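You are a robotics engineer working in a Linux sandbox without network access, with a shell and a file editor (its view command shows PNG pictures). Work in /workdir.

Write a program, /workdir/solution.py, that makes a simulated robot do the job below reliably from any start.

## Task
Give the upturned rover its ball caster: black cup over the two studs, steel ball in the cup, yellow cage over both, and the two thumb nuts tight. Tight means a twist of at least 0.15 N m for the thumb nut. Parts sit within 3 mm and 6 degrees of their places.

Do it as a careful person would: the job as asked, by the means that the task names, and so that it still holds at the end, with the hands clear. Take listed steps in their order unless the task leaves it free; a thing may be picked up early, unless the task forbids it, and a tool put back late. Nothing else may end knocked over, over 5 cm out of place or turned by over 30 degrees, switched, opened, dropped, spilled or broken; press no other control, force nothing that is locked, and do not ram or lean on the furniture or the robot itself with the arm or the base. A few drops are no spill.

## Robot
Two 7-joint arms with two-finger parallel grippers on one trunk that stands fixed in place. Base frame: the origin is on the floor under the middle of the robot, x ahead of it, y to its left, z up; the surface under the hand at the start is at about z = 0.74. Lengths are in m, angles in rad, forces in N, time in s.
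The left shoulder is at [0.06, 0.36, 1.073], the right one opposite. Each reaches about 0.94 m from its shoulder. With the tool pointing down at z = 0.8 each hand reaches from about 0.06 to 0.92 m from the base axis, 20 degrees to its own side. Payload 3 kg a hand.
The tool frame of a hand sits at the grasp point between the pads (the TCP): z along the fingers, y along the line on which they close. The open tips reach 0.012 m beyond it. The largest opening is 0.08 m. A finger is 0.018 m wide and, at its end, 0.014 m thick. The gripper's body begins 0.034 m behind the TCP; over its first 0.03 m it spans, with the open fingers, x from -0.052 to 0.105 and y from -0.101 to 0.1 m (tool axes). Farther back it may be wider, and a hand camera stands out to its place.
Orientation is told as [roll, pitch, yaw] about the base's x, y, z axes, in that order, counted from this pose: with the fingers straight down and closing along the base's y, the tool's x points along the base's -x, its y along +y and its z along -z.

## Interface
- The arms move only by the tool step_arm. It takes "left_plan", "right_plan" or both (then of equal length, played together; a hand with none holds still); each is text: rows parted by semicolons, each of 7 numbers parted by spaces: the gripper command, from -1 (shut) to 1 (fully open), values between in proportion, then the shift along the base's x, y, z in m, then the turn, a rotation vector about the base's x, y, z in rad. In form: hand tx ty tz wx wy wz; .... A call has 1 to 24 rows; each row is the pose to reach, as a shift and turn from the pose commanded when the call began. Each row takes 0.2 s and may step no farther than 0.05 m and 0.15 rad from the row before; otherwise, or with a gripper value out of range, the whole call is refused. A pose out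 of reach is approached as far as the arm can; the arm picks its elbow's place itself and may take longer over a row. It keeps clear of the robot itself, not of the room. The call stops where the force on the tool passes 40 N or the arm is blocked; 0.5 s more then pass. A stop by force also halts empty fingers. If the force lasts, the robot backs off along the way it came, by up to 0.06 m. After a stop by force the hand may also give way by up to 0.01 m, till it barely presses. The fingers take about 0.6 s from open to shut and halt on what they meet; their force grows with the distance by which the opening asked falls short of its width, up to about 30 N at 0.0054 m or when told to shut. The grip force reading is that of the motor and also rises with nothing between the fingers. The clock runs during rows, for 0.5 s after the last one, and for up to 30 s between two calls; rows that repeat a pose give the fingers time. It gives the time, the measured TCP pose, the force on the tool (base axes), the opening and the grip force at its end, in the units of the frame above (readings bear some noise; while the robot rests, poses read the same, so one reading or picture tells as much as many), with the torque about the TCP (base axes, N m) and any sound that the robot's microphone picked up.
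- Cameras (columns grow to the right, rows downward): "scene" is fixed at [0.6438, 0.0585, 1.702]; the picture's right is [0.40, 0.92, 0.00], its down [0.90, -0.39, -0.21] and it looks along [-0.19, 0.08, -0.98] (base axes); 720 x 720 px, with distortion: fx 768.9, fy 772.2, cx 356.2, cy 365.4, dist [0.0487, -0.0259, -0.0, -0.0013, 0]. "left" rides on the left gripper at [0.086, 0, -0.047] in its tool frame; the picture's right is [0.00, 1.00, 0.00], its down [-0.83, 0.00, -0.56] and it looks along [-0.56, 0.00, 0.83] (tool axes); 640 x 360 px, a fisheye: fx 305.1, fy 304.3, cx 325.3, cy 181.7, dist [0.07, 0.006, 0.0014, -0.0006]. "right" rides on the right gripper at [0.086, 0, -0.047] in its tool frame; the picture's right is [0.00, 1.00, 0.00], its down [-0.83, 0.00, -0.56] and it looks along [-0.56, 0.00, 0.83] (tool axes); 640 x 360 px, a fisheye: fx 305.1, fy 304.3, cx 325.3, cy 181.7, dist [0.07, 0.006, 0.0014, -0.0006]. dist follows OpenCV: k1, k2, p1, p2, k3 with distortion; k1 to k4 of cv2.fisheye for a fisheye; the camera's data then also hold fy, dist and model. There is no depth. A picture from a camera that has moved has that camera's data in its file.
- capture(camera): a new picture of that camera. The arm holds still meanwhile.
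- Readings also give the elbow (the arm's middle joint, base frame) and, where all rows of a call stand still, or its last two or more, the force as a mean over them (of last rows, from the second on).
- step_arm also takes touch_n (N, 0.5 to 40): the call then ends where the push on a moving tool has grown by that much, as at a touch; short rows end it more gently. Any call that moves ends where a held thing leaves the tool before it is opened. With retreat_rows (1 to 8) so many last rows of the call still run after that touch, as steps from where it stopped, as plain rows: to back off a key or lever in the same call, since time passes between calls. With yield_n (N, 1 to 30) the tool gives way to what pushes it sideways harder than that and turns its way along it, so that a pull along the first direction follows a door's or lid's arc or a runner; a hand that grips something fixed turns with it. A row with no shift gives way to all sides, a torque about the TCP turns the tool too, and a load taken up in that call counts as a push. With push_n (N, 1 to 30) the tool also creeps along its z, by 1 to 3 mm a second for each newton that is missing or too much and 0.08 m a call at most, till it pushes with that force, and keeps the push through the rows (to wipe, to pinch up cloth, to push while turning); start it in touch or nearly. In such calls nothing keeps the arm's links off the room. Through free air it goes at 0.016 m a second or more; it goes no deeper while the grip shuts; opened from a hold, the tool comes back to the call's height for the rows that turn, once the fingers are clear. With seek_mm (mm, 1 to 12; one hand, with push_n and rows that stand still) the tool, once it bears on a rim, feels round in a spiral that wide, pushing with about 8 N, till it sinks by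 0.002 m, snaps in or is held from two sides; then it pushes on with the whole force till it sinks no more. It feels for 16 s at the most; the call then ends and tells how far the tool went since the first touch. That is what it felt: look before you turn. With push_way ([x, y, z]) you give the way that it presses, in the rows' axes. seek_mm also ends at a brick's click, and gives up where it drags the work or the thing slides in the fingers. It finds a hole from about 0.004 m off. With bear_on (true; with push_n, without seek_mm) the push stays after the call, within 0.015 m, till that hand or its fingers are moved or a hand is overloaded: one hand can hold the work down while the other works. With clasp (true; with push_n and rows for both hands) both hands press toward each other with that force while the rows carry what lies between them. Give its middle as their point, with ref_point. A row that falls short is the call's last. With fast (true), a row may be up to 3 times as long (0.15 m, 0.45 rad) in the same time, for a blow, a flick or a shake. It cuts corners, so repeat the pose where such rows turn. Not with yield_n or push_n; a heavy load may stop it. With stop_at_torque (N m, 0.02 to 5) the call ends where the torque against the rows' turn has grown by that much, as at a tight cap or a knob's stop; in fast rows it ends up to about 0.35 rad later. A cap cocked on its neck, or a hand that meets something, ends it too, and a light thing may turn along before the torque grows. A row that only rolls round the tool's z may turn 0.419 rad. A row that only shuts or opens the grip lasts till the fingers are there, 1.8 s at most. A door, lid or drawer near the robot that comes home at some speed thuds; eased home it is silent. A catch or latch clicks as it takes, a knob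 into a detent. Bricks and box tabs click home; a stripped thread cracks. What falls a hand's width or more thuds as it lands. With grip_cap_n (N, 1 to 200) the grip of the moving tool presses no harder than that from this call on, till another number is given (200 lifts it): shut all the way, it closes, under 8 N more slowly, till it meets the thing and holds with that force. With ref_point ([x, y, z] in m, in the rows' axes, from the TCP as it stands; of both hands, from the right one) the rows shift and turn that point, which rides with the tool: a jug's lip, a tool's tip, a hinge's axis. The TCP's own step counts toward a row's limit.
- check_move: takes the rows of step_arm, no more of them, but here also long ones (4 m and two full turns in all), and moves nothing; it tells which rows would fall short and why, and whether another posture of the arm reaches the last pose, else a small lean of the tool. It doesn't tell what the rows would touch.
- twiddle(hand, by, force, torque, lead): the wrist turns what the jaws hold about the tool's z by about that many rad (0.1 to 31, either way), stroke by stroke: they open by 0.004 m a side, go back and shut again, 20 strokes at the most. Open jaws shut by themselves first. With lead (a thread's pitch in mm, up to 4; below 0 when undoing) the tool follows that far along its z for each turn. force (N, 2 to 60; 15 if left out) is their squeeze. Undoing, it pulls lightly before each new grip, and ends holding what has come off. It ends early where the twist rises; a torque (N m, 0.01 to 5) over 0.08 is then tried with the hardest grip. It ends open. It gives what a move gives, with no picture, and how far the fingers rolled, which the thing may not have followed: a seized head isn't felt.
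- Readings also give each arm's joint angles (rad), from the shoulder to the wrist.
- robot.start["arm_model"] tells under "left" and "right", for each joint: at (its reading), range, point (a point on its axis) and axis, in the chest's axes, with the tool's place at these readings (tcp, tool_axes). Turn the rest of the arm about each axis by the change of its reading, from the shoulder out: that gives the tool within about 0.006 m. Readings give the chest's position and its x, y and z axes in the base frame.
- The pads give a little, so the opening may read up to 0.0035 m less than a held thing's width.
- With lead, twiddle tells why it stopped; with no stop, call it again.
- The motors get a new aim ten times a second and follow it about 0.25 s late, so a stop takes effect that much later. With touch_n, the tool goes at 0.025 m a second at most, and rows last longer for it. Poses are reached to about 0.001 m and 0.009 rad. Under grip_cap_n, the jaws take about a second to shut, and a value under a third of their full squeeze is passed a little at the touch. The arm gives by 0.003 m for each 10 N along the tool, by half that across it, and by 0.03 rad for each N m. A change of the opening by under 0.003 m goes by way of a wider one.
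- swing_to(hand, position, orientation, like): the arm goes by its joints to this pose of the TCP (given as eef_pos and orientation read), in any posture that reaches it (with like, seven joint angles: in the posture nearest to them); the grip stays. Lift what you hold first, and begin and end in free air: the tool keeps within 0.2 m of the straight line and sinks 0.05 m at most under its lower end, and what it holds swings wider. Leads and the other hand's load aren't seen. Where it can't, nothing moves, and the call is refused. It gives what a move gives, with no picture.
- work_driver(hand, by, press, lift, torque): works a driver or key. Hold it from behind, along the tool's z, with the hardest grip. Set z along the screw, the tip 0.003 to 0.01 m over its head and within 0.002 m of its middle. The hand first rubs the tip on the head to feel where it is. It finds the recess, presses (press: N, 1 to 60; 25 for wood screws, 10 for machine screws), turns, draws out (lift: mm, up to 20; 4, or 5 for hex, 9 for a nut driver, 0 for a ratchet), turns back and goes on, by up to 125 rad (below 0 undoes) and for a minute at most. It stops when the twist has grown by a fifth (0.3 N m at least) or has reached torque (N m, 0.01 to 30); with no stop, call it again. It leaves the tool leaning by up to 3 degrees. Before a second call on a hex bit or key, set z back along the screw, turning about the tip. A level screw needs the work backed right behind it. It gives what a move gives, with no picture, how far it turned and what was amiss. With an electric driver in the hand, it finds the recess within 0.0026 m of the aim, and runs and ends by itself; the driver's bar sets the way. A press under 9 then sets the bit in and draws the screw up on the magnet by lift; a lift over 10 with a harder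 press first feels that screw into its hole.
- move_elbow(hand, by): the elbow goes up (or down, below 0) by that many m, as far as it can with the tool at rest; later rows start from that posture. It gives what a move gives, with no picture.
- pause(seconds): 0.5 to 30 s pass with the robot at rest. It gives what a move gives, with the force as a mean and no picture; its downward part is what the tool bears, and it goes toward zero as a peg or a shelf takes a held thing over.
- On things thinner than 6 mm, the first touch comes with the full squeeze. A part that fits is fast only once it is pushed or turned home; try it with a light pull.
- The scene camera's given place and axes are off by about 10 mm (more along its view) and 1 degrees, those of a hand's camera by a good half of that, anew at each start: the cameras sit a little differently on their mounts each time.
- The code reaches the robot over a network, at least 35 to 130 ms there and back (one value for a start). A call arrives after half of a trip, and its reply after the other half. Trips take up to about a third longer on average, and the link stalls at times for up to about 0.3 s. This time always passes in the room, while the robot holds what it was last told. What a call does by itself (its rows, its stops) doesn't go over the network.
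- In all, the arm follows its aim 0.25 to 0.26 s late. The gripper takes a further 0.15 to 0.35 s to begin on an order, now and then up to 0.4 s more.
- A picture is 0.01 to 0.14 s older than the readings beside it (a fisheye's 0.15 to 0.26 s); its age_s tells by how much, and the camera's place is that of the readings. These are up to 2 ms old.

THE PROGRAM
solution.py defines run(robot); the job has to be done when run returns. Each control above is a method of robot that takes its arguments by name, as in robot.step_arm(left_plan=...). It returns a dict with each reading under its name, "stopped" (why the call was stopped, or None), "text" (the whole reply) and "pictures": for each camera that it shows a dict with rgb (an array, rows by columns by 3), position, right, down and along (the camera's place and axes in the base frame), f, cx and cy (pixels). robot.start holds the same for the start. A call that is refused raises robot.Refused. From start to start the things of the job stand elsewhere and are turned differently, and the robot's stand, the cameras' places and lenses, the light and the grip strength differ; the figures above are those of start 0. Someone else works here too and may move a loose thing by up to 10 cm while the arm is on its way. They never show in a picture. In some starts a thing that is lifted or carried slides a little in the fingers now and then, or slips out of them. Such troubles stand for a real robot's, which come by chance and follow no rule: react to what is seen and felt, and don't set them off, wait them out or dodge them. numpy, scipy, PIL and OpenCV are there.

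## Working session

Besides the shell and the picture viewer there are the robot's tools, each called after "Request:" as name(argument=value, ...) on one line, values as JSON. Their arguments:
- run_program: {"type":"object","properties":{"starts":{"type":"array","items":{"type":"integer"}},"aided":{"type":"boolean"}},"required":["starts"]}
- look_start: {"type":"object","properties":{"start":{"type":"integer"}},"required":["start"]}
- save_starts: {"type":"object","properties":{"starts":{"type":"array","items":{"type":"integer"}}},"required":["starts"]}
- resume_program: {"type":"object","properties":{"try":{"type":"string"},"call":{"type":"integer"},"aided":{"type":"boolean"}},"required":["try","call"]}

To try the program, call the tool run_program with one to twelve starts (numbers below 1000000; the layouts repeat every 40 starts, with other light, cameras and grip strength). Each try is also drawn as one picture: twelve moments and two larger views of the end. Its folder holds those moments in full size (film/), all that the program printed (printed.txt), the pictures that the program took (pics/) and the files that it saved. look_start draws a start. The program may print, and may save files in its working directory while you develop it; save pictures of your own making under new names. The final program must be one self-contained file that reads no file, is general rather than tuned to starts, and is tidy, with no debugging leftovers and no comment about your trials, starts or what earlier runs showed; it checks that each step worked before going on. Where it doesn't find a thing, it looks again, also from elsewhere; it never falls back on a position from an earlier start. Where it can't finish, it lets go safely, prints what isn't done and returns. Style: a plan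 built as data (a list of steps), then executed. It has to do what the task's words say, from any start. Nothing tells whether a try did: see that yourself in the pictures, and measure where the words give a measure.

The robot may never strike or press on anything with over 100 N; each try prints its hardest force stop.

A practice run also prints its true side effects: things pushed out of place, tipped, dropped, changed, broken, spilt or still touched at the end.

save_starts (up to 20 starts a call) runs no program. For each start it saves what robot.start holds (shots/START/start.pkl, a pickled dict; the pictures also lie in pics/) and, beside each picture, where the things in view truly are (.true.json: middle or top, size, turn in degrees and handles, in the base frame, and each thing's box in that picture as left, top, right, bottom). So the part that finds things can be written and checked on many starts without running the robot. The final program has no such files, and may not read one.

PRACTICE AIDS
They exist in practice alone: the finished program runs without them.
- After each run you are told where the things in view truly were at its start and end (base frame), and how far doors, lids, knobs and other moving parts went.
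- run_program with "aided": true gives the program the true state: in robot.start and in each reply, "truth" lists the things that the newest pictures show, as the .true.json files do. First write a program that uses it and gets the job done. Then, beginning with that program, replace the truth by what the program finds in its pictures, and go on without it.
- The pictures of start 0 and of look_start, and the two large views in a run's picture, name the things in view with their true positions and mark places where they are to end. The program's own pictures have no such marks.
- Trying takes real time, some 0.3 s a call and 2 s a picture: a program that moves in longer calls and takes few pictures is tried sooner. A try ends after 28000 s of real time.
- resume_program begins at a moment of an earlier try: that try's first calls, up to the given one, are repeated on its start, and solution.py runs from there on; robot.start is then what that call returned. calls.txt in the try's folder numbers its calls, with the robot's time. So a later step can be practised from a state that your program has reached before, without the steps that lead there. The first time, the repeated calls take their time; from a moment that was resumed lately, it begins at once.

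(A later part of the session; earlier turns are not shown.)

```bash
cd /workdir/dev; cat src/e_choose.py; sed -n 1,330p src/f_job.py
```

```text
# ---------------------------------------------------------------- choosing grasps and places

# The height of the grasp point over a part's underside, and the part's width there.
Hold = namedtuple("Hold", "height width")
HOLDS = {"cup": Hold(0.020, 2 * BOSS["cup"].radius), "cage": Hold(0.023, 2 * BOSS["cage"].radius),
         "ball": Hold(0.018, 2 * BALL_RADIUS), "nut": Hold(0.014, 2 * NUT_RADIUS)}
PLATES = ("cup", "cage")
FINGER_PLAY = 0.011
YAWS = np.arange(24) * np.pi / 12
LEANS = (0.0, 0.2, -0.2, 0.4, -0.32, 0.55)
PALM_POINTS = np.concatenate([solid_points(solid, 0.008) for solid in PALM])

# Costs count the millimetres by which a hand lacks its margin from other things.
HAND_MARGIN = 0.006
RELAY_COST = 3.5

Grasp = namedtuple("Grasp", "cost hand pose direct")


def grasp_pose(part, yaw, lean):
    """The hand round the part, raised so that a leaning fingertip comes no lower."""
    pose = Pose.turned(part.position + (HOLDS[part.kind].height - 0.006) * UP, yaw, lean)
    rise = 0.0 if part.kind == "ball" else 0.009 * abs(np.sin(lean))
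    return (pose @ Pose(0.006 * UP)).shifted(rise * UP)


class Surroundings:
    """What a hand has to keep clear of while it holds a part on the table."""

    def __init__(self, part, things, ground, span):
        self.kind, self.ground, self.span = part.kind, ground, span
        self.others = [thing for thing in things if thing is not part]
        fingers = finger_solids(HOLDS[part.kind].width + FINGER_PLAY)
        self.fingers = np.concatenate([solid_points(solid, 0.005) for solid in fingers])
        sole = fingers[0]._replace(half_x=0.011, half_y=0.010, top=fingers[0].bottom)
        self.tips = np.array([solid_points(sole, 0.002) * (1, side, 1) for side in (-1, 1)])

    def crowding(self, pose):
        fingers, palm = pose.to_world(self.fingers), pose.to_world(PALM_POINTS)
        points = np.concatenate([fingers, palm])
        gap = min([HAND_MARGIN] + [other.distance(points, with_space_below=True).min()
                                   for other in self.others
                                   if flat_distance(other.position, pose.origin) < 0.33])
        tips = self.ground.under(pose.to_world(self.tips)).mean(axis=1).max()
        palm_in_clutter = self.ground.under(palm - 0.003 * UP).sum()
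        too_low = max(0.0, TABLE_Z + 0.025 - palm[:, 2].min())
        astray = max(0.0, self.span[0] - palm[:, 1].min(), palm[:, 1].max() - self.span[1])
        return (1000 * (HAND_MARGIN - gap) + 22 * tips + 1.2 * np.sqrt(palm_in_clutter)
                + 150 * too_low + 100 * astray)


def awkwardness(hand, pose):
    spare = hand.spare_reach(pose.origin, pose.axes[:, 2])
    return 80 * max(0.0, 0.025 - spare) + 0.15 * abs(wrap(pose.yaw - hand.outward(pose.origin)))


def best_grasp(part, hands, placers, surroundings, failed=(), relay_cost=RELAY_COST, leans=LEANS):
    """The cheapest way to pick the part up; it is direct if that hold can also fit the part."""
    grasps = []
    for lean in leans:
        for turn in YAWS:
            pose = grasp_pose(part, part.pose.yaw + turn, lean)
            able = [hand for hand in hands if hand.reaches(pose)]
            if not able:
                continue
            cost = surroundings.crowding(pose) + 2.5 * abs(lean)
            if part.kind in PLATES:
                cost += 3.0 * min(abs(np.sin(turn)), 0.6)
            for other in failed:
                cost += 3.0 * ramp(abs(pose.axes[:, 1] @ other.axes[:, 1]), 0.7, 1.0)
                cost += 3.0 * ramp(pose.axes[:, 0] @ other.axes[:, 0], 0.7, 1.0)
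            for hand in able:
                direct = hand in placers and (lean == 0.0 or part.kind == "ball")
                relays = 0 if direct else 1 if hand in placers else 1.1
                grasps.append(Grasp(cost + awkwardness(hand, pose) + relay_cost * relays,
                                    hand, pose, direct))
    return min(grasps, key=lambda grasp: grasp.cost, default=None)


def free_places(part, receiver, surroundings):
    """Some bare spots for the part that the receiving hand reaches, or nearly does."""
    ground = surroundings.ground
    points = ground.grid.points(TABLE_Z + BOARD_HEIGHT / 2)[::4, ::4].reshape(-1, 3)
    spine = np.linspace(-0.05, 0.05, 5) if part.kind in PLATES else np.zeros(1)
    gap = np.min([other.distance(points, with_space_below=True)
                  for other in surroundings.others if other.kind in ("rover", "cage")], axis=0)
    cost = (400 * np.maximum(0.0, 0.02 - receiver.spare_reach(points + 0.015 * UP))
            + 40 * np.maximum(0.0, 0.08 - gap)
            + 60 * np.maximum(0.0, 0.06 - ground.grid.read(ground.inland, points))
            + 3 * np.linalg.norm(points - part.position, axis=1))
    places = []
    for yaw in YAWS[:12:2] if part.kind in PLATES else [0.0]:
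        room = ground.grid.read(ground.room, points[:, None] + spine[:, None] * heading(yaw)).min(1)
        costs = np.where(room > 0.027, cost + 150 * np.maximum(0.0, 0.04 - room), np.inf)
        for _ in range(8 if part.kind in PLATES else 30):
            best = costs.argmin()
            if np.isfinite(costs[best]):
                places.append((costs[best], Pose.turned(points[best], yaw)))
                costs[np.linalg.norm(points - points[best], axis=1) < 0.025] = np.inf
    return sorted(places, key=lambda place: place[0])


def best_set_down(part, grasp, receiver, surroundings):
    """The pose in which the grasping hand should leave the part for an easy, upright hold."""
    grip = grasp.pose.inverse() @ part.pose
    best_cost, best_pose = np.inf, None
    for cost, place in free_places(part, receiver, surroundings):
        if cost >= best_cost:
            break
        poses = [place @ Pose.turned(np.zeros(3), turn) @ grip.inverse()
                 for turn in (YAWS[::12] if part.kind in PLATES else YAWS)]
        options = [(surroundings.crowding(pose) + awkwardness(grasp.hand, pose), pose)
                   for pose in poses if grasp.hand.reaches(pose)]
        if options:
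            giving, pose = min(options, key=lambda option: option[0])
            taking = best_grasp(Thing(part.kind, place), [receiver], [receiver], surroundings,
                                leans=[0.0])
            cost += giving + (taking.cost if taking else 2 * RELAY_COST)
            if cost < best_cost:
                best_cost, best_pose = cost, pose
    return best_pose


def best_rover_shift(rover, hands, things, ground, away_from=None):
    """A short slide over bare table that leaves both studs within reach, and a part in the clear."""
    footprint = rover.pose.to_world(np.concatenate(
        [solid_points(solid._replace(bottom=-DECK_HEIGHT, top=-DECK_HEIGHT), 0.008)
         for solid in (DECK, *WHEELS)]))
    corners = rover.pose.to_world(solid_points(DECK, 0.2))
    studs = rover.pose.to_world([(x, 0.0, STUD_HEIGHT) for x in (-STUD_X, 0.0, STUD_X)])
    least_inland = min(0.0, ground.grid.read(ground.inland, corners).min())
    best_cost, best_shift = np.inf, None
    for shift in Grid.around(np.zeros(2), 0.14, 0.01).points(0.0).reshape(-1, 3):
        spare = np.max([hand.spare_reach(studs + shift) for hand in hands], axis=0).min()
        inland = ground.grid.read(ground.inland, corners + shift).min()
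        if spare < LEAST_SPARE_REACH + 0.008 or inland < least_inland:
            continue
        swept = np.concatenate([footprint + shift / 2, footprint + shift])
        swept = swept[rover.distance(swept, with_space_below=True) > 0.005]
        gap = min([1.0] + [thing.distance(swept).min(initial=1.0) for thing in things])
        cost = (30 * np.linalg.norm(shift) + 150 * max(0.0, 0.025 - spare)
                + 0.2 * ground.under(swept + 0.002 * UP).sum() + 30 * max(0.0, 0.06 - gap))
        if away_from:
            cost += 150 * max(0.0, 0.10 - away_from.distance(footprint + shift).min())
        if gap > 0.008 and cost < best_cost:
            best_cost, best_shift = cost, shift
    return best_shift


# ---------------------------------------------------------------- keeping track of things

SEARCH_AREA = np.array([0.38, -0.45]), np.array([1.05, 0.55])
SEARCH_POINTS = [(0.62, 0.05), (0.62, 0.30), (0.62, -0.22), (0.82, 0.22), (0.80, -0.10)]
PARTS = {"cup": 1, "ball": 1, "cage": 1, "nut": 2}
CLOSE_LOOK, WIDE_LOOK = 0.25, 0.36
MOVED_AT_MOST, SURVEY_ERROR = 0.14, 0.045

# The turn, the height and the leans allowed for each of the pictures that calibrate a camera.
CALIBRATION_LOOKS = [(0.0, 0.27, (0.4, 0.2, 0.0)), (1.0, 0.20, (0.3, 0.0)),
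                     (-0.1, 0.15, (0.0,)), (-1.1, 0.20, (0.3, 0.0))]

# Where each part belongs in the rover's frame; a nut, until it is turned, rests on its thread.
Place = namedtuple("Place", "kind origin")
BALL_SEAT, NUT_START, NUT_SEAT = 0.0197, 0.0175, 2 * PLATE_THICKNESS
PLACES = {"cup": Place("cup", (0.0, 0.0, 0.0)),
          "ball": Place("ball", (0.0, 0.0, BALL_SEAT)),
          "cage": Place("cage", (0.0, 0.0, PLATE_THICKNESS)),
          "first nut": Place("nut", (-STUD_X, 0.0, NUT_START)),
          "second nut": Place("nut", (STUD_X, 0.0, NUT_START))}


def middle(thing):
    return thing.pose.to_world([0.0, DECK.y if thing.kind == "rover" else 0.0, 0.0])


class Bench:
    """The hands, and what they have seen of the rover and the parts."""

    def __init__(self, robot):
        self.robot = robot
        self.hands = [Hand(robot, "left"), Hand(robot, "right")]
        self.rover = None
        self.loose = []
        self.fitted = []
        self.span = None
        self.rover_shift = np.zeros(3)

    def place_pose(self, name):
        return self.rover.pose @ Pose(PLACES[name].origin)

    def things(self, but=None):
        fitted = [Thing(PLACES[name].kind, self.place_pose(name)) for name in self.fitted]
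        return [thing for thing in (self.rover, *self.loose, *fitted) if thing and thing is not but]

    def nearest_hand(self, point):
        return max(self.hands, key=lambda hand: hand.spare_reach(point))

    def hands_for(self, name):
        point = self.place_pose(name).origin + HOLDS[PLACES[name].kind].height * UP
        return [hand for hand in self.hands if hand.spare_reach(point) > LEAST_SPARE_REACH + 0.002]

    def make_way_for(self, hand):
        for other in self.hands:
            if other is not hand:
                other.park()

    def take_up(self, hand):
        """Make this hand the working one."""
        self.make_way_for(hand)
        if not hand.mount.calibrated:
            self.calibrate(hand)

    def calibrate(self, hand):
        """Learn how the hand's camera sits from several views of the rover or of a plate."""
        target = max([self.rover] + [part for part in self.loose if part.kind in PLATES],
                     key=lambda thing: hand.spare_reach(middle(thing))
                     + (0.12 if thing is self.rover else 0.0))
        others, height = self.things(but=target), target.position[2]
        views, apparent = [], []
        for turn, distance, leans in CALIBRATION_LOOKS:
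            hand.travel(hand.vantage(middle(target), distance, turn, leans))
            view = hand.look()
            pose = recognise(target, view, MOVED_AT_MOST, others, FREE)
            if pose:
                if flat_distance(pose.origin, target.position) > 0.03:
                    views, apparent = [], []
                target.pose = Pose.turned(at_height(pose.origin, height), pose.yaw)
                views.append(view)
                apparent.append(pose)
        if len(views) < 3:
            self.survey()
            raise Setback(f"the {hand.name} camera has too few views of the {target.kind}")
        result = fit(target, views, LEVEL if target is self.rover else UPRIGHT, others,
                     apparent=apparent)
        if result.support < LEAST_SUPPORT[target.kind]:
            hand.mount.error = np.zeros(6)
            raise Setback(f"the {hand.name} camera's views of the {target.kind} disagree")
        target.pose, hand.mount.calibrated = result.pose, True

    def overviews(self):
        """The table from the scene camera, then from the hands at several places."""
        self.make_way_for(None)
        yield View(self.robot.capture(camera="scene")["pictures"]["scene"], Mount())
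        for x, y in SEARCH_POINTS:
            point = np.array([x, y, TABLE_Z])
            hand = self.nearest_hand(point)
            self.make_way_for(hand)
            hand.travel(hand.vantage(point, WIDE_LOOK))
            yield hand.look()

    def survey(self):
        """Find roughly where the rover and the loose parts are."""
        for view in self.overviews():
            found = sightings("rover", view, *SEARCH_AREA)
            if found and found[0].score > 0.8:
                break
        else:
            raise Setback("the rover is nowhere to be seen")
        self.rover = Thing("rover", found[0].pose)
        fitted = [PLACES[name].kind for name in self.fitted]
        self.loose = []
        for kind, count in PARTS.items():
            found = unclaimed(sightings(kind, view, *SEARCH_AREA), kind, self.things())
            self.loose += [Thing(kind, seen.pose) for seen in found[:count - fitted.count(kind)]]
        if not self.fitted:
            across = [thing.position[1] for thing in self.things()]
            self.span = min(across) - 0.2, max(across) + 0.125

    def examine(self, thing, hand):
        """Measure a thing from close by; the view, or None if the thing is not there."""
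        self.take_up(hand)
        for _ in range(3):
            hand.travel(hand.vantage(middle(thing), CLOSE_LOOK))
            view = hand.look()
            spread = LEVEL if thing.kind == "rover" else UPRIGHT
            pose = recognise(thing, view, MOVED_AT_MOST, self.things(but=thing), spread)
            if pose is None:
                return None
            moved, thing.pose = flat_distance(pose.origin, thing.position), pose
            if moved < SURVEY_ERROR:
                return view
        return None

    def locate_rover(self, hand=None):
        for _ in range(2):
            if self.examine(self.rover, hand or self.nearest_hand(middle(self.rover))):
                return
            self.survey()
        raise Setback("the rover does not show from close by")

    def locate_part(self, kind, near, placers):
        """A loose part of this kind, measured from close by, and the view of it."""
        def examined(part):
            able = [hand for hand in placers if hand.spare_reach(part.position) > -0.02]
            return self.examine(part, self.nearest_hand(part.position) if len(able) != 1 else able[0])

        for part in sorted((part for part in self.loose if part.kind == kind),
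                           key=lambda part: flat_distance(part.position, near)):
            view = examined(part)
            if view:
                return part, view
            self.loose = [other for other in self.loose if other is not part]
        for overview in self.overviews():
            for sighting in unclaimed(sightings(kind, overview, *SEARCH_AREA), kind, self.things())[:2]:
                part = Thing(kind, sighting.pose)
                view = examined(part)
                if view:
                    self.loose.append(part)
                    return part, view
        raise Setback(f"no {kind} is to be seen")

    def rover_in(self, view):
        """The rover's pose in a view, if the view agrees with where it is believed to be."""
        result = fit(self.rover, [view], LEVEL, self.things(but=self.rover))
        agrees = (result.support >= LEAST_SUPPORT["rover"]
                  and flat_distance(result.pose.origin, self.rover.position) < 0.008)
        return result.pose if agrees else None

    def trim_rover(self, view):
        """Trim the rover's pose by a view from above its studs; tell whether it showed there."""
        pose = self.rover_in(view)
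        self.rover.pose = pose or self.rover.pose
        return pose is not None

    def ground(self, view, centre, measured=None):
        """Map the table in a view; parts that are not where they should show are forgotten."""
        for part in [part for part in self.loose if part is not measured]:
            around = part.position + 0.04 * heading(YAWS[::3])
            if flat_distance(part.position, centre) < 0.3 and view.shows(view.project(around)).all():
                pose = recognise(part, view, SURVEY_ERROR, self.things(but=part))
                if pose:
                    part.pose = pose
                else:
                    self.loose.remove(part)
        return Ground(view, centre, self.things())

    def wide_ground(self, hand, centre, measured=None):
        hand.travel(hand.vantage(at_height(centre, TABLE_Z), WIDE_LOOK))
        return self.ground(hand.look(), centre, measured)


# ---------------------------------------------------------------- picking and setting down

RELEASE_PLAY = 0.008
WIDTH_TOLERANCE = 0.004
LAST_LOOK = 0.035


def holds(hand, width):
    return abs(hand.width - width) < WIDTH_TOLERANCE


def release(hand):
    """Open just enough to let go, and rise clear."""
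    hand.set_opening(min(FULL_OPENING, hand.width + RELEASE_PLAY))
    hand.held = None
    hand.rise()


def pick(bench, part, grasp, first_view):
    hand, pose = grasp.hand, grasp.pose
    bench.take_up(hand)
    hand.rise()
    hand.opening = HOLDS[part.kind].width + FINGER_PLAY
    hand.move(Pose(at_height(pose.origin, max(TRAVEL_Z, pose.origin[2] + 0.06)), pose.axes))
    if hand.feel(pose.shifted(LAST_LOOK * UP)):
        raise Blocked(f"the hand touched something on its way down to the {part.kind}", pose)

    views = [first_view, hand.look()]
    result = (fit_ball(part, views) if part.kind == "ball"
              else close_fit(part, views, UPRIGHT, bench.things(but=part)))
    if (result.support < LEAST_SUPPORT[part.kind]
            or flat_distance(result.pose.origin, part.position) > 0.008):
        raise Setback(f"the {part.kind} is not where it was")
    pose = result.pose @ part.pose.inverse() @ pose
    part.pose = result.pose if part.kind in PLATES else Pose.turned(result.pose.origin, pose.yaw)

    hand.move(pose.shifted(LAST_LOOK * UP))
    if hand.feel(pose):
        if hand.pose.origin[2] > pose.origin[2] + 0.003:
            raise Blocked(f"the hand touched something beside the {part.kind}", pose)
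        hand.move(hand.aim.shifted(0.002 * UP))
    hand.set_opening(SHUT)
    if not holds(hand, HOLDS[part.kind].width):
        raise Setback(f"the fingers shut to {1000 * hand.width:.0f} mm on the {part.kind}")
    bench.loose.remove(part)
    hand.held, hand.picked_at = part, hand.pose
    hand.grip = hand.pose.inverse() @ part.pose
    hand.grip = hand.grip.shifted([0.0, -hand.grip.origin[1], 0.0])
    hand.rise()


def set_down(bench, hand, pose):
    """Lower the held part till the table bears it."""
    part = hand.held
    hand.travel(Pose(at_height(pose.origin, TRAVEL_Z), pose.axes))
    touched = hand.feel(pose.shifted(-0.008 * UP), force=3.0)
    if not holds(hand, HOLDS[part.kind].width):
        raise Setback(f"the {part.kind} slipped out")
    if not touched or hand.pose.origin[2] > pose.origin[2] + 0.012:
        raise Setback(f"the {part.kind} does not come to rest on the table")
    rest = hand.pose @ hand.grip
    part.pose = Pose.turned(rest.origin, rest.yaw)
    bench.loose.append(part)
    release(hand)


def fetch(bench, name):
    """Get the part for this place into a hand that can fit it, by way of the table if need be."""
    kind, failed, made_room, relay_cost = PLACES[name].kind, [], False, RELAY_COST
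    for _ in range(7):
        placers = bench.hands_for(name)
        if not placers:
            raise Setback(f"neither hand reaches the place of the {name}")
        part, view = bench.locate_part(kind, bench.place_pose(name).origin, placers)
        if flat_distance(part.position, middle(bench.rover)) < 0.25 and not bench.rover_in(view):
            bench.locate_rover()
        ground = bench.ground(view, part.position, part)
        surroundings = Surroundings(part, bench.things(), ground, bench.span)
        grasp = best_grasp(part, bench.hands, placers, surroundings, failed, relay_cost)
        if grasp is None:
            raise Setback(f"the {kind} lies out of reach")
        palm = grasp.pose.to_world(PALM_POINTS)
        if not made_room and bench.rover.distance(palm, with_space_below=True).min() < 0.001:
            made_room = True
            slide_rover_clear(bench, part)
            continue
        if not grasp.direct:
            receiver = grasp.hand if grasp.hand in placers else placers[0]
            rest = plan_relay(bench, part, grasp, receiver)
        try:
            pick(bench, part, grasp, view)
        except Blocked as blocked:
            print(f"  {blocked}; choosing another grasp")
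            failed.append(blocked.pose)
            grasp.hand.rise()
            continue
        if grasp.direct:
            return grasp.hand
        set_down(bench, grasp.hand, rest)
        failed, relay_cost = [], relay_cost + RELAY_COST
    raise Setback(f"no hand gets a good hold of the {kind}")


def plan_relay(bench, part, grasp, receiver):
    """Look for a spot where the receiving hand can take the part up again."""
    hand = grasp.hand
    bench.take_up(hand)
    toward = heading(receiver.outward(part.position))
    lack = max(0.0, 0.08 - receiver.spare_reach(part.position))
    ground = bench.wide_ground(hand, part.position - lack * toward, part)
    surroundings = Surroundings(part, bench.things(), ground, bench.span)
    rest = best_set_down(part, grasp, receiver, surroundings)
    if rest is None:
        raise Setback(f"there is no free spot to hand the {part.kind} on")
    return rest


# ---------------------------------------------------------------- sliding the rover

def slide_rover(bench, shift):
    """Take the rover by a motor and slide it over the table."""
    options = []
    for hand in bench.hands:
        for motor in MOTORS:
            for turn in (0.0, np.pi):
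                hold = Pose.turned([motor.x, motor.y, MOTOR_HEIGHT - 0.003], turn)
                ends = [(bench.rover.pose @ hold).shifted(part * shift) for part in (0, 1)]
                if all(hand.reaches(end) for end in ends):
                    options.append((sum(awkwardness(hand, end) for end in ends), hand, hold))
    if not options:
        raise Setback("neither hand reaches the rover's motors")
    _, hand, hold = min(options, key=lambda option: option[0])
    bench.locate_rover(hand)
    pose = bench.rover.pose @ hold
    hand.opening = 2 * MOTOR_HALF_Y + FINGER_PLAY
    hand.move(Pose(at_height(pose.origin, TRAVEL_Z), pose.axes))
    if hand.feel(pose):
        raise Setback("the hand touched something on its way down to the motor")
```

```bash
cd /workdir/dev; sed -n 331,660p src/f_job.py; cat debug.py build.sh lg.sh fv.py load.py
```

```text
    hand.set_opening(SHUT)
    if not holds(hand, 2 * MOTOR_HALF_Y):
        raise Setback("the fingers missed the rover's motor")
    start, goal = hand.pose.origin, hand.pose.shifted(shift + 0.001 * UP)
    for _ in range(3):
        if not hand.feel(goal, force=25.0):
            break
    travelled = at_height(hand.pose.origin - start, 0.0)
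    bench.rover_shift += travelled
    bench.rover.pose = bench.rover.pose.shifted(travelled)
    release(hand)
    bench.locate_rover(hand)


def slide_rover_clear(bench, part=None):
    """Slide the rover to where both studs are within reach, and away from the part if given."""
    hand = bench.nearest_hand(middle(bench.rover))
    bench.take_up(hand)
    ground = bench.wide_ground(hand, middle(bench.rover))
    shift = best_rover_shift(bench.rover, bench.hands, bench.loose, ground, part)
    if shift is None:
        raise Setback("there is no room to slide the rover")
    if np.linalg.norm(shift) > 0.005:
        slide_rover(bench, shift)


def draw_rover_near(bench):
    for _ in range(3):
        if all(bench.hands_for(name) for name in PLACES):
            return
        slide_rover_clear(bench)
    raise Setback("the rover's studs stay out of reach")


def put_rover_back(bench):
    for _ in range(3):
        if np.linalg.norm(bench.rover_shift) < 0.012:
            return
        slide_rover(bench, -0.9 * bench.rover_shift)
    raise Setback("the rover does not slide back")


# ---------------------------------------------------------------- fitting the parts

IN_HAND = {"cup": np.array([0.002, 0.002, 0.002, 0.03, 0.02, 0.02]),
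           "cage": np.array([0.002, 0.002, 0.002, 0.03, 0.02, 0.02]),
           "nut": np.array([0.0005, 0.0002, 0.0005, HELD_STILL, 0.01, HELD_STILL])}
SEATED = {"cup": 0.002, "cage": 0.002, "nut": 0.003, "ball": 0.006}
STROKE = 0.8


def fitting_turn(bench, hand, name):
    """The turn of the held part on the rover that suits the wrist and gives the best view."""
    kind = PLACES[name].kind
    turns = YAWS[::12] if kind != "ball" else YAWS[::6]
    side = -np.sign(PLACES[name].origin[0])
    best_view = bench.rover.pose.axes[:, 0] * side if kind == "nut" else bench.rover.pose.axes[:, 1]
    options = []
    for turn in turns:
        pose = bench.place_pose(name) @ Pose.turned(np.zeros(3), turn) @ hand.grip.inverse()
        if hand.reaches(pose, STROKE if kind == "nut" else 0.0):
            options.append((awkwardness(hand, pose) - pose.axes[:, 0] @ best_view, turn))
    if not options:
        raise Setback(f"the {hand.name} hand does not reach the place of the {name}")
    return min(options)[1]


def measure_grip(hand, view):
    """Find how the part sits in the fingers now."""
    kind = hand.held.kind
    if not holds(hand, HOLDS[kind].width):
        raise Setback(f"the {kind} slipped out")
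    if kind in IN_HAND:
        result = close_fit(Thing(kind, hand.pose @ hand.grip), [view], IN_HAND[kind])
        if result.support >= LEAST_SUPPORT[kind]:
            hand.grip = hand.pose.inverse() @ result.pose


def line_up(bench, hand, name):
    """Hover over the place, measure part and rover together, and give the hand's goal."""
    def goal():
        return bench.place_pose(name) @ Pose.turned(np.zeros(3), turn) @ hand.grip.inverse()

    for _ in range(4):
        turn = fitting_turn(bench, hand, name)
        hover = Pose(at_height(goal().origin, TRAVEL_Z), goal().axes)
        hand.travel(hover)
        view = hand.look()
        measure_grip(hand, view)
        if not bench.trim_rover(view.without(hand.pose @ hand.grip, SOLIDS[hand.held.kind])):
            if not bench.examine(bench.rover, hand):
                raise Setback("the rover is not where it was")
        elif not hand.misses(Pose(at_height(goal().origin, TRAVEL_Z), goal().axes), 0.006, 0.05):
            return goal()
    raise Setback(f"the {name} does not line up with the rover")


def seat(bench, hand, name):
    """Lower the held part onto its place, feeling for the studs if it stands on them."""
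    kind, origin = PLACES[name]
    for _ in range(3):
        goal = line_up(bench, hand, name)
        clear = 0.005 + (0.0 if kind == "ball" else STUD_HEIGHT - origin[2])
        if not hand.feel(goal.shifted(clear * UP)):
            hand.home_in(goal.shifted(clear * UP))
            touched = hand.feel(goal.shifted(-(SEATED[kind] + 0.002) * UP))
            if touched and kind != "ball" and hand.pose.origin[2] > goal.origin[2] + SEATED[kind]:
                hand.play([(SHUT, hand.aim)] * 2, push_n=8, seek_mm=3)
                hand.aim = hand.pose
            if touched and abs(hand.pose.origin[2] - goal.origin[2]) < SEATED[kind]:
                return
        print(f"  the {name} stopped {1000 * (hand.pose.origin[2] - goal.origin[2]):.1f} mm "
              "from its seat; lining it up again")
        hand.rise()
    raise Setback(f"the {name} does not go down to its seat")


def shows_in_place(bench, hand, name):
    """Look down on the rover and tell whether the part is in its place."""
    kind = PLACES[name].kind
    view = hand.look()
    if not bench.trim_rover(view):
        bench.locate_rover(hand)
        view = hand.look()
    place = bench.place_pose(name)
    if kind == "ball":
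        return ball_shows_in_cup(view, place.origin)
    others = [thing for thing in bench.things() if thing.kind != kind]
    result = fit(Thing(kind, place), [view], FREE, others, reaches=(5, 3, 2, 2))
    return (result.support >= LEAST_SUPPORT[kind] and result.pose.slant < 0.06
            and np.linalg.norm(result.pose.origin - place.origin) < 0.0025)


def install(bench, name):
    """Fit a part; a nut, yellow on yellow, is not checked by sight but by feel as it is turned."""
    if name in bench.fitted:
        return
    draw_rover_near(bench)
    hand = fetch(bench, name)
    if hand.held.kind == "ball":
        centre = hand.grip.to_world(BALL_RADIUS * UP)
        hand.grip = Pose(centre - BALL_RADIUS * UP)
    seat(bench, hand, name)
    bench.fitted.append(name)
    release(hand)
    if PLACES[name].kind != "nut" and not shows_in_place(bench, hand, name):
        bench.fitted.remove(name)
        raise Setback(f"the {name} does not show in its place")


# ---------------------------------------------------------------- tightening the nuts

NUT_OPENING = 0.032
NUT_GRASP = NUT_SEAT + 0.0145
MOST_STROKES = 34
WANTED_TWIST, LEAST_TWIST = 0.25, 0.19


def rolled(pose, angle):
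    return pose @ Pose.turned(np.zeros(3), angle)


def twist(hand):
    return hand.reading("wrist_torque")[2]


def regrip(hand, pose):
    """Open, roll back to the pose and shut on the nut again."""
    back = hand.path(pose, ROW_SHIFT, ROW_ROLL)
    stopped = hand.play([(NUT_OPENING, hand.aim), *[(NUT_OPENING, way) for way in back],
                         (NUT_OPENING, pose), (SHUT, pose)])
    if stopped or not holds(hand, 2 * NUT_RADIUS):
        raise Setback(f"the fingers do not find the nut ({stopped or 'nothing in them'})")


def run_down(hand, centre):
    """Turn the nut stroke by stroke until it resists."""
    for _ in range(MOST_STROKES):
        regrip(hand, rolled(centre, STROKE))
        stopped = hand.follow(rolled(centre, -STROKE), row_turn=ROW_ROLL, stop_at_torque=0.15)
        if stopped or twist(hand) > 0.12:
            return
    raise Setback("the nut turns without getting tight")


def snug_up(hand, centre):
    """Turn on in small steps and give the twist that the nut then holds against."""
    regrip(hand, rolled(centre, STROKE - 0.1))
    twists = []
    for angle in np.arange(STROKE - 0.18, -STROKE, -0.08):
        hand.play([(SHUT, rolled(centre, angle))])
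        twists.append(twist(hand))
        held = float(np.median(twists[-3:])) if len(twists) >= 3 else 0.0
        if held >= WANTED_TWIST:
            break
    return held


def nut_gap(bench, hand, name, centre):
    """Feel with shut fingers how far the nut stands above the cage."""
    top = bench.rover.position[2] + NUT_SEAT + NUT_HEIGHT + 0.012
    hand.set_opening(NUT_OPENING)
    hand.move(centre)
    hand.move(Pose(at_height(centre.origin, top + 0.012), centre.axes))
    hand.set_opening(0.008)
    if not hand.feel(Pose(at_height(centre.origin, top - 0.004), centre.axes), force=3.0):
        raise Setback(f"the {name} is not on its stud")
    return hand.pose.origin[2] - top


def tighten(bench, name):
    install(bench, name)
    draw_rover_near(bench)
    hand = min(bench.hands_for(name), key=lambda hand: hand.aim.origin[2])
    bench.take_up(hand)
    hand.grip, hand.opening = Pose([0.0, 0.0, NUT_START - NUT_GRASP]), NUT_OPENING

    def centre():
        return rolled(bench.place_pose(name), fitting_turn(bench, hand, name)) @ hand.grip.inverse()

    for _ in range(2):
        hand.rise()
        hand.move(Pose(at_height(centre().origin, TRAVEL_Z), centre().axes))
        if bench.trim_rover(hand.look()):
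            break
        bench.locate_rover(hand)
    else:
        raise Setback("the rover is not where it was")
    pose = centre()
    if hand.feel(pose):
        raise Setback(f"the hand touched something on its way down to the {name}")
    hand.home_in(pose)
    pose = hand.aim
    hand.set_opening(SHUT)
    if hand.width < 2 * NUT_RADIUS - WIDTH_TOLERANCE:
        bench.fitted.remove(name)
        raise Setback(f"the {name} is not on its stud")
    for _ in range(3):
        run_down(hand, pose)
        held = snug_up(hand, pose)
        if held >= LEAST_TWIST:
            break
    gap = nut_gap(bench, hand, name, pose)
    hand.rise()
    print(f"  the {name} holds against {held:.2f} N m, {1000 * gap:.1f} mm above the cage")
    if held < LEAST_TWIST or gap > 0.002:
        raise Setback(f"the {name} is not tight")


# ---------------------------------------------------------------- the job

Step = namedtuple("Step", "what action arguments")
ATTEMPTS = 5


def find_things(bench):
    bench.survey()
    bench.locate_rover()


def clear_hands(bench):
    bench.make_way_for(None)


def make_plan():
    return [
        Step("find the rover and the parts", find_things, ()),
        Step("put the cup over the studs", install, ("cup",)),
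        Step("put the ball in the cup", install, ("ball",)),
        Step("put the cage over both", install, ("cage",)),
        Step("put the first nut on its stud", install, ("first nut",)),
        Step("tighten the first nut", tighten, ("first nut",)),
        Step("put the second nut on its stud", install, ("second nut",)),
        Step("tighten the second nut", tighten, ("second nut",)),
        Step("leave the rover where it stood", put_rover_back, ()),
        Step("take the hands away", clear_hands, ()),
    ]


def let_go(bench):
    """Empty both hands without dropping anything, and raise them."""
    for hand in bench.hands:
        hand.settle()
        hand.aim = hand.pose
        part = hand.held
        if part and holds(hand, HOLDS[part.kind].width):
            set_down(bench, hand, hand.picked_at)
        elif part:
            part.pose = Pose(at_height(hand.pose.origin, TABLE_Z))
            bench.loose.append(part)
            hand.held = None
        if hand.opening == SHUT:
            release(hand)
        hand.rise()


def carry_out(bench, step):
    """Try a step till it has worked; tell whether it has."""
    print(step.what)
    for attempt in range(ATTEMPTS):
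        try:
            if attempt:
                let_go(bench)
            step.action(bench, *step.arguments)
            return True
        except (Setback, bench.robot.Refused) as setback:
            print(f"  {setback}")
    return False


def run(robot):
    bench = Bench(robot)
    plan = make_plan()
    while plan and carry_out(bench, plan[0]):
        plan.pop(0)
    if plan:
        for step in (Step("let go", let_go, ()), *make_plan()[-2:]):
            if carry_out(bench, step) and step in plan:
                plan.remove(step)
        print("Not done: " + "; ".join(step.what for step in plan))
    else:
        print("The caster is fitted and both nuts are tight.")


# ======== dev wrapper
import sys as _sys, time as _time, builtins as _b
_logf=open('log.txt','w')
def _p(*a): _b.print(*a,file=_logf,flush=True)
def print(*a):
    _p(*a)
    if str(a[0]).startswith(('  ','Not done','The caster')): _b.print(*a)
np.set_printoptions(precision=4, suppress=True, linewidth=200)
_NAME={'rover':'upturned rover','cup':'caster cup','cage':'caster cage','nut':'thumb nut','ball':'steel ball'}
class _Spy:
    def __init__(s, robot):
        s._r=robot; s.start=robot.start; s.Refused=robot.Refused; s.n=0; s.t=0; s.truth=robot.start.get('truth') or []; s.log=open('calls_log.txt','w'); s.seen={}
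    def __getattr__(s,k):
        f=getattr(s._r,k)
        def g(**kw):
            s.n+=1; r=f(**kw); s.t=r.get('t',s.t)
            if r.get('truth'): s.truth=r['truth']
            h='left' if 'left_plan' in kw else 'right' if 'right_plan' in kw else None
            extra=[l for l in r['text'].split('\n') if l and not l.startswith(('left_','right_','chest','t:')) and 'joints allow' not in l] if k!='capture' else ''
            o={a:b for a,b in kw.items() if not a.endswith('plan')}
            line=f"#{s.n} t={s.t} {k} {o} "
            if h: line+=f"{h} rows={kw[h+'_plan'].count(';')+1} p={r[h+'_eef_pos']} o={r[h+'_orientation']} F={r[h+'_force']} T={r[h+'_wrist_torque']} w={r[h+'_grip_width']} "
            s.log.write(line+str(extra)+'\n'); s.log.flush()
            if extra and not (r.get('stopped') and 'touch' in str(r['stopped']) and len(extra)==1): _p('    ',f'#{s.n} t={s.t}',str(extra)[:260])
            if k=='capture':
                for p in r['pictures'].values(): p['tag']=f"{int(s.t):03d}{kw['camera'][0]}"
            return r
        return g
_spy=None; _fits=[]
_fit=fit
def fit(thing,views,spread,others=(),**kw):
    r=_fit(thing,views,spread,others,**kw)
    _note(thing,views,spread,others,kw,r,_sys._getframe(1).f_code.co_name,_sys._getframe(2).f_code.co_name); return r
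def _note(thing,views,spread,others,kw,r,who,who2):
    T=[t for t in _spy.truth if t['name']==_NAME[thing.kind] and 'foot_top_z' in t]; e=''
    if T:
        def err(t):
            p=Pose.turned(t['centre'],np.radians(t.get('yaw',0)))
            o=at_height(p.to_world([0,-.056,0]),.79) if thing.kind=='rover' else at_height(p.origin,t['foot_top_z'][0])
            return (r.pose.origin-o)*1000
        e=' err '+str(np.round(min(map(err,T),key=np.linalg.norm),1))
    _p(f"      fit {who2}/{who} {thing.kind} {[v.lens.get('tag') for v in views]} sup {r.support:.2f} at {r.pose.origin} yaw {r.pose.yaw:.3f} sl {r.pose.slant:.3f} moved {np.round(1000*(r.pose.origin-thing.position),1)}{e}"+(f" mount {views[0].mount.error}" if 'apparent' in kw else ''))
    _fits.append(dict(who=who,who2=who2,kind=thing.kind,pose=(thing.pose.origin,thing.pose.axes),out=(r.pose.origin,r.pose.axes),sup=r.support,spread=spread,kw={k:v for k,v in kw.items() if k!='apparent'},
        others=[(o.kind,o.pose.origin,o.pose.axes) for o in others],truth=T,
        views=[(v.lens.get('tag'),np.array(v.lens['position']),v.mount.error.copy(),np.packbits(v.usable)) for v in views]))
    return r
_fb=fit_ball
def fit_ball(thing,views):
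    r=_fb(thing,views)
    if len(views)>1:
        T=[t for t in _spy.truth if t['name']=='steel ball']
        _p(f"      ball {[v.lens.get('tag') for v in views]} sup {r.support:.2f} at {r.pose.origin} moved {np.round(1000*(r.pose.origin-thing.position),1)} err {T and np.round(1000*(r.pose.origin+BALL_RADIUS*UP-T[0]['centre']),1)}")
    return r
_cf=close_fit
def close_fit(thing,views,spread,others=()):
    global fit
    keep,fit=fit,_fit
    try: r=_cf(thing,views,spread,others)
    finally: fit=keep
    _note(thing,views,spread,others,{},r,_sys._getframe(1).f_code.co_name,_sys._getframe(2).f_code.co_name); return r
_bg=best_grasp
def best_grasp(part,hands,placers,surroundings,*a,**kw):
    g=_bg(part,hands,placers,surroundings,*a,**kw)
    if g and len(hands)==2: _p(f"    grasp #{_spy.n} {part.kind} {g.hand.name} cost {g.cost:.1f} crowd {surroundings.crowding(g.pose):.1f} yaw {g.pose.yaw:.2f} lean {-np.arcsin(g.pose.axes[2,0]):.2f} direct {g.direct}")
    return g
_sd=best_set_down
def best_set_down(*a):
    p=_sd(*a); _p('    set down at',p and p.origin); return p
_rs=best_rover_shift
def best_rover_shift(*a):
    p=_rs(*a); _p('    rover shift',p); return p
_co=carry_out
def carry_out(bench,step):
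    _p(f'== #{_spy.n} t={_spy.t}'); return _co(bench,step)
_run=run
def run(robot):
    global _spy
    import pickle,gzip
    _spy=_Spy(robot)
    try: _run(_spy)
    finally:
        pickle.dump(_fits,gzip.open('fits.pkl.gz','wb')); _p('end',_spy.n,_spy.t)
#!/bin/bash
cd /workdir
cat dev/src/*.py > solution.py
[ "$1" = final ] || cat dev/debug.py >> solution.py
python3 -c "import ast;ast.parse(open('solution.py').read())" && wc -l solution.py
#!/bin/bash
# compact log
sed -e 's/the force on the tool changed by as much as was asked.*/touch/' -e 's/the commanded pose.*//' -e 's/ sl 0.000//' -e 's/  */ /g' /workdir/runs/$1/log.txt | grep -v 'ground/recognise\|calibrate/recognise' | cut -c1-${2:-170}
from load import *
import gzip
def fits(run): return pickle.load(gzip.open(f'/workdir/runs/{run}/fits.pkl.gz'))
def getview(run,v):
    tag,pos,err,bits=v
    cam={'l':'left','r':'right','s':'scene'}[tag[-1]]
    L=sorted(f for f in glob.glob(f'/workdir/runs/{run}/pics/*_{cam}.json') )
    d=[np.linalg.norm(np.array(json.load(open(f))['position'])-pos) for f in L]
    best=(0,load(L[int(np.argmin(d))][:-5]+'.png'))
    m=Mount(); m.error=err.copy(); m.calibrated=True
    V=View(best[1],m); V.usable=np.unpackbits(bits)[:V.usable.size].reshape(V.usable.shape)
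    return V
def case(run,f):
    views=[getview(run,v) for v in f['views']]
    for v in views[1:]: v.mount=views[0].mount
    return Thing(f['kind'],Pose(*f['pose'])),views,[Thing(k,Pose(o,a)) for k,o,a in f['others']]
def truepose(f):
    def tp(t):
        p=Pose.turned(t['centre'],np.radians(t.get('yaw',0)))
        return Pose(at_height(p.to_world([0,-.056,0]),.79) if f['kind']=='rover' else at_height(p.origin,t['foot_top_z'][0]),p.axes)
    return min(map(tp,f['truth']),key=lambda p:np.linalg.norm(p.origin-f['pose'][0])) if f['truth'] else None
def crop(view,thing,others=(),half=60,scale=4,over=True):
    im=draw(view,[thing] if over else [],others,scale)
    c=view.project(thing.position+0.01*UP)*scale
    M=np.float32([[1,0,half*scale-c[0]],[0,1,half*scale-c[1]]])
    return cv2.warpAffine(im,M,(2*half*scale,2*half*scale))
import sys,glob
sys.path.insert(0,'/workdir/dev')
from data import *
import pickle,time
for f in sorted(glob.glob('/workdir/dev/src/*.py')): exec(compile(open(f).read(),f,'exec'))
np.set_printoptions(precision=4,suppress=True,linewidth=200)
def draw(view,things,others=(),scale=2,reach=2):
    im=cv2.resize(view.rgb[...,::-1].astype(np.uint8),None,fx=scale,fy=scale,interpolation=cv2.INTER_CUBIC)
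    im[cv2.resize(view.usable,None,fx=scale,fy=scale,interpolation=cv2.INTER_NEAREST)==0]//=2
    for t in things:
        eye=view.pose.origin; m=outlines_of(t.kind,t.pose.to_local(eye)); X=t.pose.to_world(m.points)
        u=view.project(X); ok=view.shows(u)&in_sight(X,eye,[t,*others])
        e=find_edges(t,view,others,reach)
        for q in u[ok]: cv2.circle(im,tuple(np.rint((q+.5)*scale-.5).astype(int).tolist()),1,(0,0,255),-1)
        for q in e.pixels: im[int(round((q[1]+.5)*scale-.5)),int(round((q[0]+.5)*scale-.5))]=(0,255,0)
    return im
```

```bash
cd /workdir/dev; ./lg.sh 015_start13 200 | tail -60; ls /workdir/runs/015_start13 /workdir/runs/015_start13/pics | head -120
```

```text
 fit fetch/rover_in rover ['337l'] sup 0.86 at [ 0.6715 -0.1525 0.79 ] yaw -1.588 moved [ 3.1 0. -0. ] err [ 2.5 0.5 -0. ]
 grasp #214 nut left cost 0.2 crowd 0.0 yaw -1.31 lean -0.00 direct True
 fit fetch/pick nut ['337l', '346l'] sup 0.75 at [0.6938 0.0258 0.7442] yaw 2.094 moved [-1. 0.3 3.2] err [ 0.8 -0.2 -0.8]
 fit line_up/measure_grip nut ['354l'] sup 0.55 at [ 0.671 -0.1014 0.8656] yaw -1.608 sl 0.003 moved [1. 0.2 0.1] err [ 1. -0.4 -0.4]
 fit trim_rover/rover_in rover ['354l'] sup 0.82 at [ 0.6701 -0.1522 0.79 ] yaw -1.589 moved [ 1.7 0.4 -0. ] err [ 1.1 0.8 -0. ]
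 the first nut stopped -4.6 mm from its seat; lining it up again
 fit line_up/measure_grip nut ['362l'] sup 0.58 at [ 0.6717 -0.1 0.8656] yaw -1.590 sl 0.001 moved [-0.2 -0.2 0.1] err [ 0.7 0. -0.4]
 fit trim_rover/rover_in rover ['362l'] sup 0.86 at [ 0.6699 -0.1523 0.79 ] yaw -1.588 moved [-0.2 -0.1 -0. ] err [ 0.9 0.7 -0. ]
 the first nut stopped -4.4 mm from its seat; lining it up again
 fit line_up/measure_grip nut ['375l'] sup 0.57 at [ 0.6707 -0.1009 0.8662] yaw -1.585 sl 0.004 moved [-0.3 -0.9 -0.2] err [ 0.7 0.1 -0.8]
 fit trim_rover/rover_in rover ['375l'] sup 0.92 at [ 0.6698 -0.1525 0.79 ] yaw -1.587 moved [-0.2 -0.2 -0. ] err [ 0.7 0.6 -0. ]
 the first nut stopped -3.6 mm from its seat; lining it up again
 the first nut does not go down to its seat
 #256 t=392.1 ["stopped in row 6 (left hand): touch
 fit examine/recognise nut ['400l'] sup 0.68 at [0.6946 0.0246 0.7409] yaw -1.309 moved [-0.1 -0.1 -1.6] err [ 1.6 -0.4 -4.1]
 fit fetch/rover_in rover ['400l'] sup 0.85 at [ 0.6714 -0.1521 0.79 ] yaw -1.590 moved [ 1.6 0.4 -0. ] err [ 2.4 -0. -0. ]
 grasp #263 nut left cost 0.3 crowd 0.1 yaw -1.31 lean -0.00 direct True
 fit fetch/pick nut ['400l', '409l'] sup 0.67 at [0.6935 0.0249 0.7446] yaw -1.309 moved [-1.1 0.3 3.7] err [ 0.5 -0.1 -0.4]
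 #272 t=416.2 ['stopped in row 1 (left hand): the held thing left the tool; 
 the left hand was stopped: stopped in row 1 (left hand): the held thing left the tool; 
 fit examine/recognise nut ['422l'] sup 0.76 at [0.7132 0.0306 0.7417] yaw -0.000 moved [-0.2 0. -0.8] err [ 1.2 0.6 -3.3]
 fit fetch/rover_in rover ['422l'] sup 0.84 at [ 0.6713 -0.152 0.79 ] yaw -1.589 moved [ 1.6 0.5 -0. ] err [ 2.3 0. -0. ]
 grasp #278 nut left cost 0.3 crowd 0.1 yaw -1.31 lean -0.00 direct True
 fit fetch/pick nut ['422l', '430l'] sup 0.67 at [0.7121 0.0308 0.7447] yaw -0.000 moved [-1.1 0.2 3.1] err [ 0.1 0.8 -0.3]
 fit line_up/measure_grip nut ['438l'] sup 0.64 at [ 0.672 -0.0988 0.8635] yaw -1.590 sl 0.003 moved [ 0.4 0.3 -1.9] err [1. 0.2 0.5]
 fit trim_rover/rover_in rover ['438l'] sup 0.91 at [ 0.6699 -0.1521 0.79 ] yaw -1.590 moved [ 0.1 0.4 -0. ] err [ 0.8 -0.1 -0. ]
 the first nut stopped -5.1 mm from its seat; lining it up again
 fit line_up/measure_grip nut ['451l'] sup 0.59 at [ 0.6703 -0.1006 0.8642] yaw -1.596 sl 0.004 moved [ 0.2 -0.6 -0.6] err [0.3 0.4 0.2]
 fit trim_rover/rover_in rover ['451l'] sup 0.88 at [ 0.6699 -0.1518 0.79 ] yaw -1.588 moved [ 0.1 0.4 -0. ] err [ 0.9 0.3 -0. ]
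 the first nut stopped -4.0 mm from its seat; lining it up again
 fit line_up/measure_grip nut ['460l'] sup 0.57 at [ 0.67 -0.1012 0.8652] yaw -1.587 sl 0.004 moved [0.1 0. 0.1] err [ 1. -0.2 0.2]
 fit trim_rover/rover_in rover ['460l'] sup 0.92 at [ 0.6697 -0.1521 0.79 ] yaw -1.589 moved [-0.2 -0.3 -0. ] err [ 0.7 -0. -0. ]
 the first nut stopped -5.8 mm from its seat; lining it up again
 the first nut does not go down to its seat
 #318 t=475.5 ["stopped in row 6 (left hand): touch
 fit examine/recognise nut ['482l'] sup 0.76 at [0.7135 0.0288 0.7412] yaw -1.313 moved [-0. -0.1 -1.3] err [ 1.5 -0.2 -3.8]
 fit fetch/rover_in rover ['482l'] sup 0.85 at [ 0.6712 -0.1523 0.79 ] yaw -1.589 moved [ 1.4 -0.2 -0. ] err [ 2.1 -0.3 -0. ]
 grasp #324 nut left cost 0.4 crowd 0.2 yaw -1.57 lean -0.00 direct True
 fit fetch/pick nut ['482l', '490l'] sup 0.70 at [0.7126 0.0291 0.7445] yaw -1.313 moved [-0.9 0.3 3.4] err [ 0.6 0.1 -0.5]
 fit line_up/measure_grip nut ['498l'] sup 0.59 at [ 0.6706 -0.1001 0.8663] yaw -1.585 sl 0.003 moved [0.5 0.9 0.5] err [0.6 0.9 0.3]
 fit trim_rover/rover_in rover ['498l'] sup 0.91 at [ 0.67 -0.1521 0.79 ] yaw -1.591 moved [ 0.3 -0. -0. ] err [ 1. -0.1 -0. ]
 the first nut stopped -4.7 mm from its seat; lining it up again
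 fit line_up/measure_grip nut ['512l'] sup 0.57 at [ 0.6705 -0.1011 0.8659] yaw -1.592 sl 0.004 moved [ 0.2 -0.9 -0.5] err [ 0.5 -0.1 -0.1]
 fit trim_rover/rover_in rover ['512l'] sup 0.81 at [ 0.6698 -0.1519 0.79 ] yaw -1.591 moved [-0.2 0.2 -0. ] err [ 0.8 0.1 -0. ]
 #355 t=521.0 ["stopped in row 3 (left hand): touch
 #356 t=526.5 ['the left tool went since the first touch: [-0.0033, 0.0005, 0.0]', 'stopped in row 2 (left hand): it sank and bears again, or is held from two sides; 
 the first nut stopped -6.0 mm from its seat; lining it up again
 fit line_up/measure_grip nut ['529l'] sup 0.57 at [ 0.6709 -0.0985 0.8661] yaw -1.589 moved [-0.1 0.5 0.4] err [0.9 0.5 0.1]
 fit trim_rover/rover_in rover ['529l'] sup 0.86 at [ 0.6692 -0.1511 0.79 ] yaw -1.542 moved [-0.7 0.9 -0. ] err [ 1.2 0.9 -0. ]
 the first nut stopped -4.1 mm from its seat; lining it up again
 the first nut does not go down to its seat
== #371 t=541.5
let go
 #375 t=550.2 ["stopped in row 6 (left hand): touch
== #378 t=553.9
leave the rover where it stood
== #378 t=553.9
take the hands away
Not done: put the first nut on its stud; tighten the first nut; put the second nut on its stud; tighten the second nut
end 379 557.7
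/workdir/runs/015_start13:
calls.txt
calls_log.txt
film
film.png
fits.pkl.gz
log.txt
pics
printed.txt
solution.py

/workdir/runs/015_start13/pics:
000_left.json
000_left.png
000_right.json
000_right.png
000_scene.json
000_scene.png
003_scene.json
003_scene.png
008_right.json
008_right.png
011_right.json
011_right.png
015_right.json
015_right.png
019_right.json
019_right.png
022_right.json
022_right.png
027_left.json
027_left.png
031_left.json
031_left.png
034_left.json
034_left.png
038_left.json
038_left.png
042_left.json
042_left.png
045_left.json
045_left.png
050_left.json
050_left.png
067_right.json
067_right.png
072_right.json
072_right.png
081_right.json
081_right.png
093_right.json
093_right.png
096_right.json
096_right.png
107_right.json
107_right.png
112_left.json
112_left.png
117_left.json
117_left.png
125_left.json
125_left.png
140_left.json
140_left.png
145_right.json
145_right.png
150_left.json
150_left.png
155_left.json
155_left.png
170_right.json
170_right.png
174_right.json
174_right.png
182_right.json
182_right.png
197_right.json
197_right.png
200_right.json
200_right.png
206_left.json
206_left.png
214_left.json
214_left.png
221_right.json
221_right.png
225_right.json
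225_right.png
229_right.json
229_right.png
234_right.json
234_right.png
249_left.json
249_left.png
254_left.json
254_left.png
262_left.json
262_left.png
270_left.json
270_left.png
283_left.json
283_left.png
301_left.json
301_left.png
305_left.json
305_left.png
317_left.json
317_left.png
321_left.json
321_left.png
329_left.json
329_left.png
341_left.json
341_left.png
351_left.json
351_left.png
366_left.json
366_left.png
370_left.json
370_left.png
```

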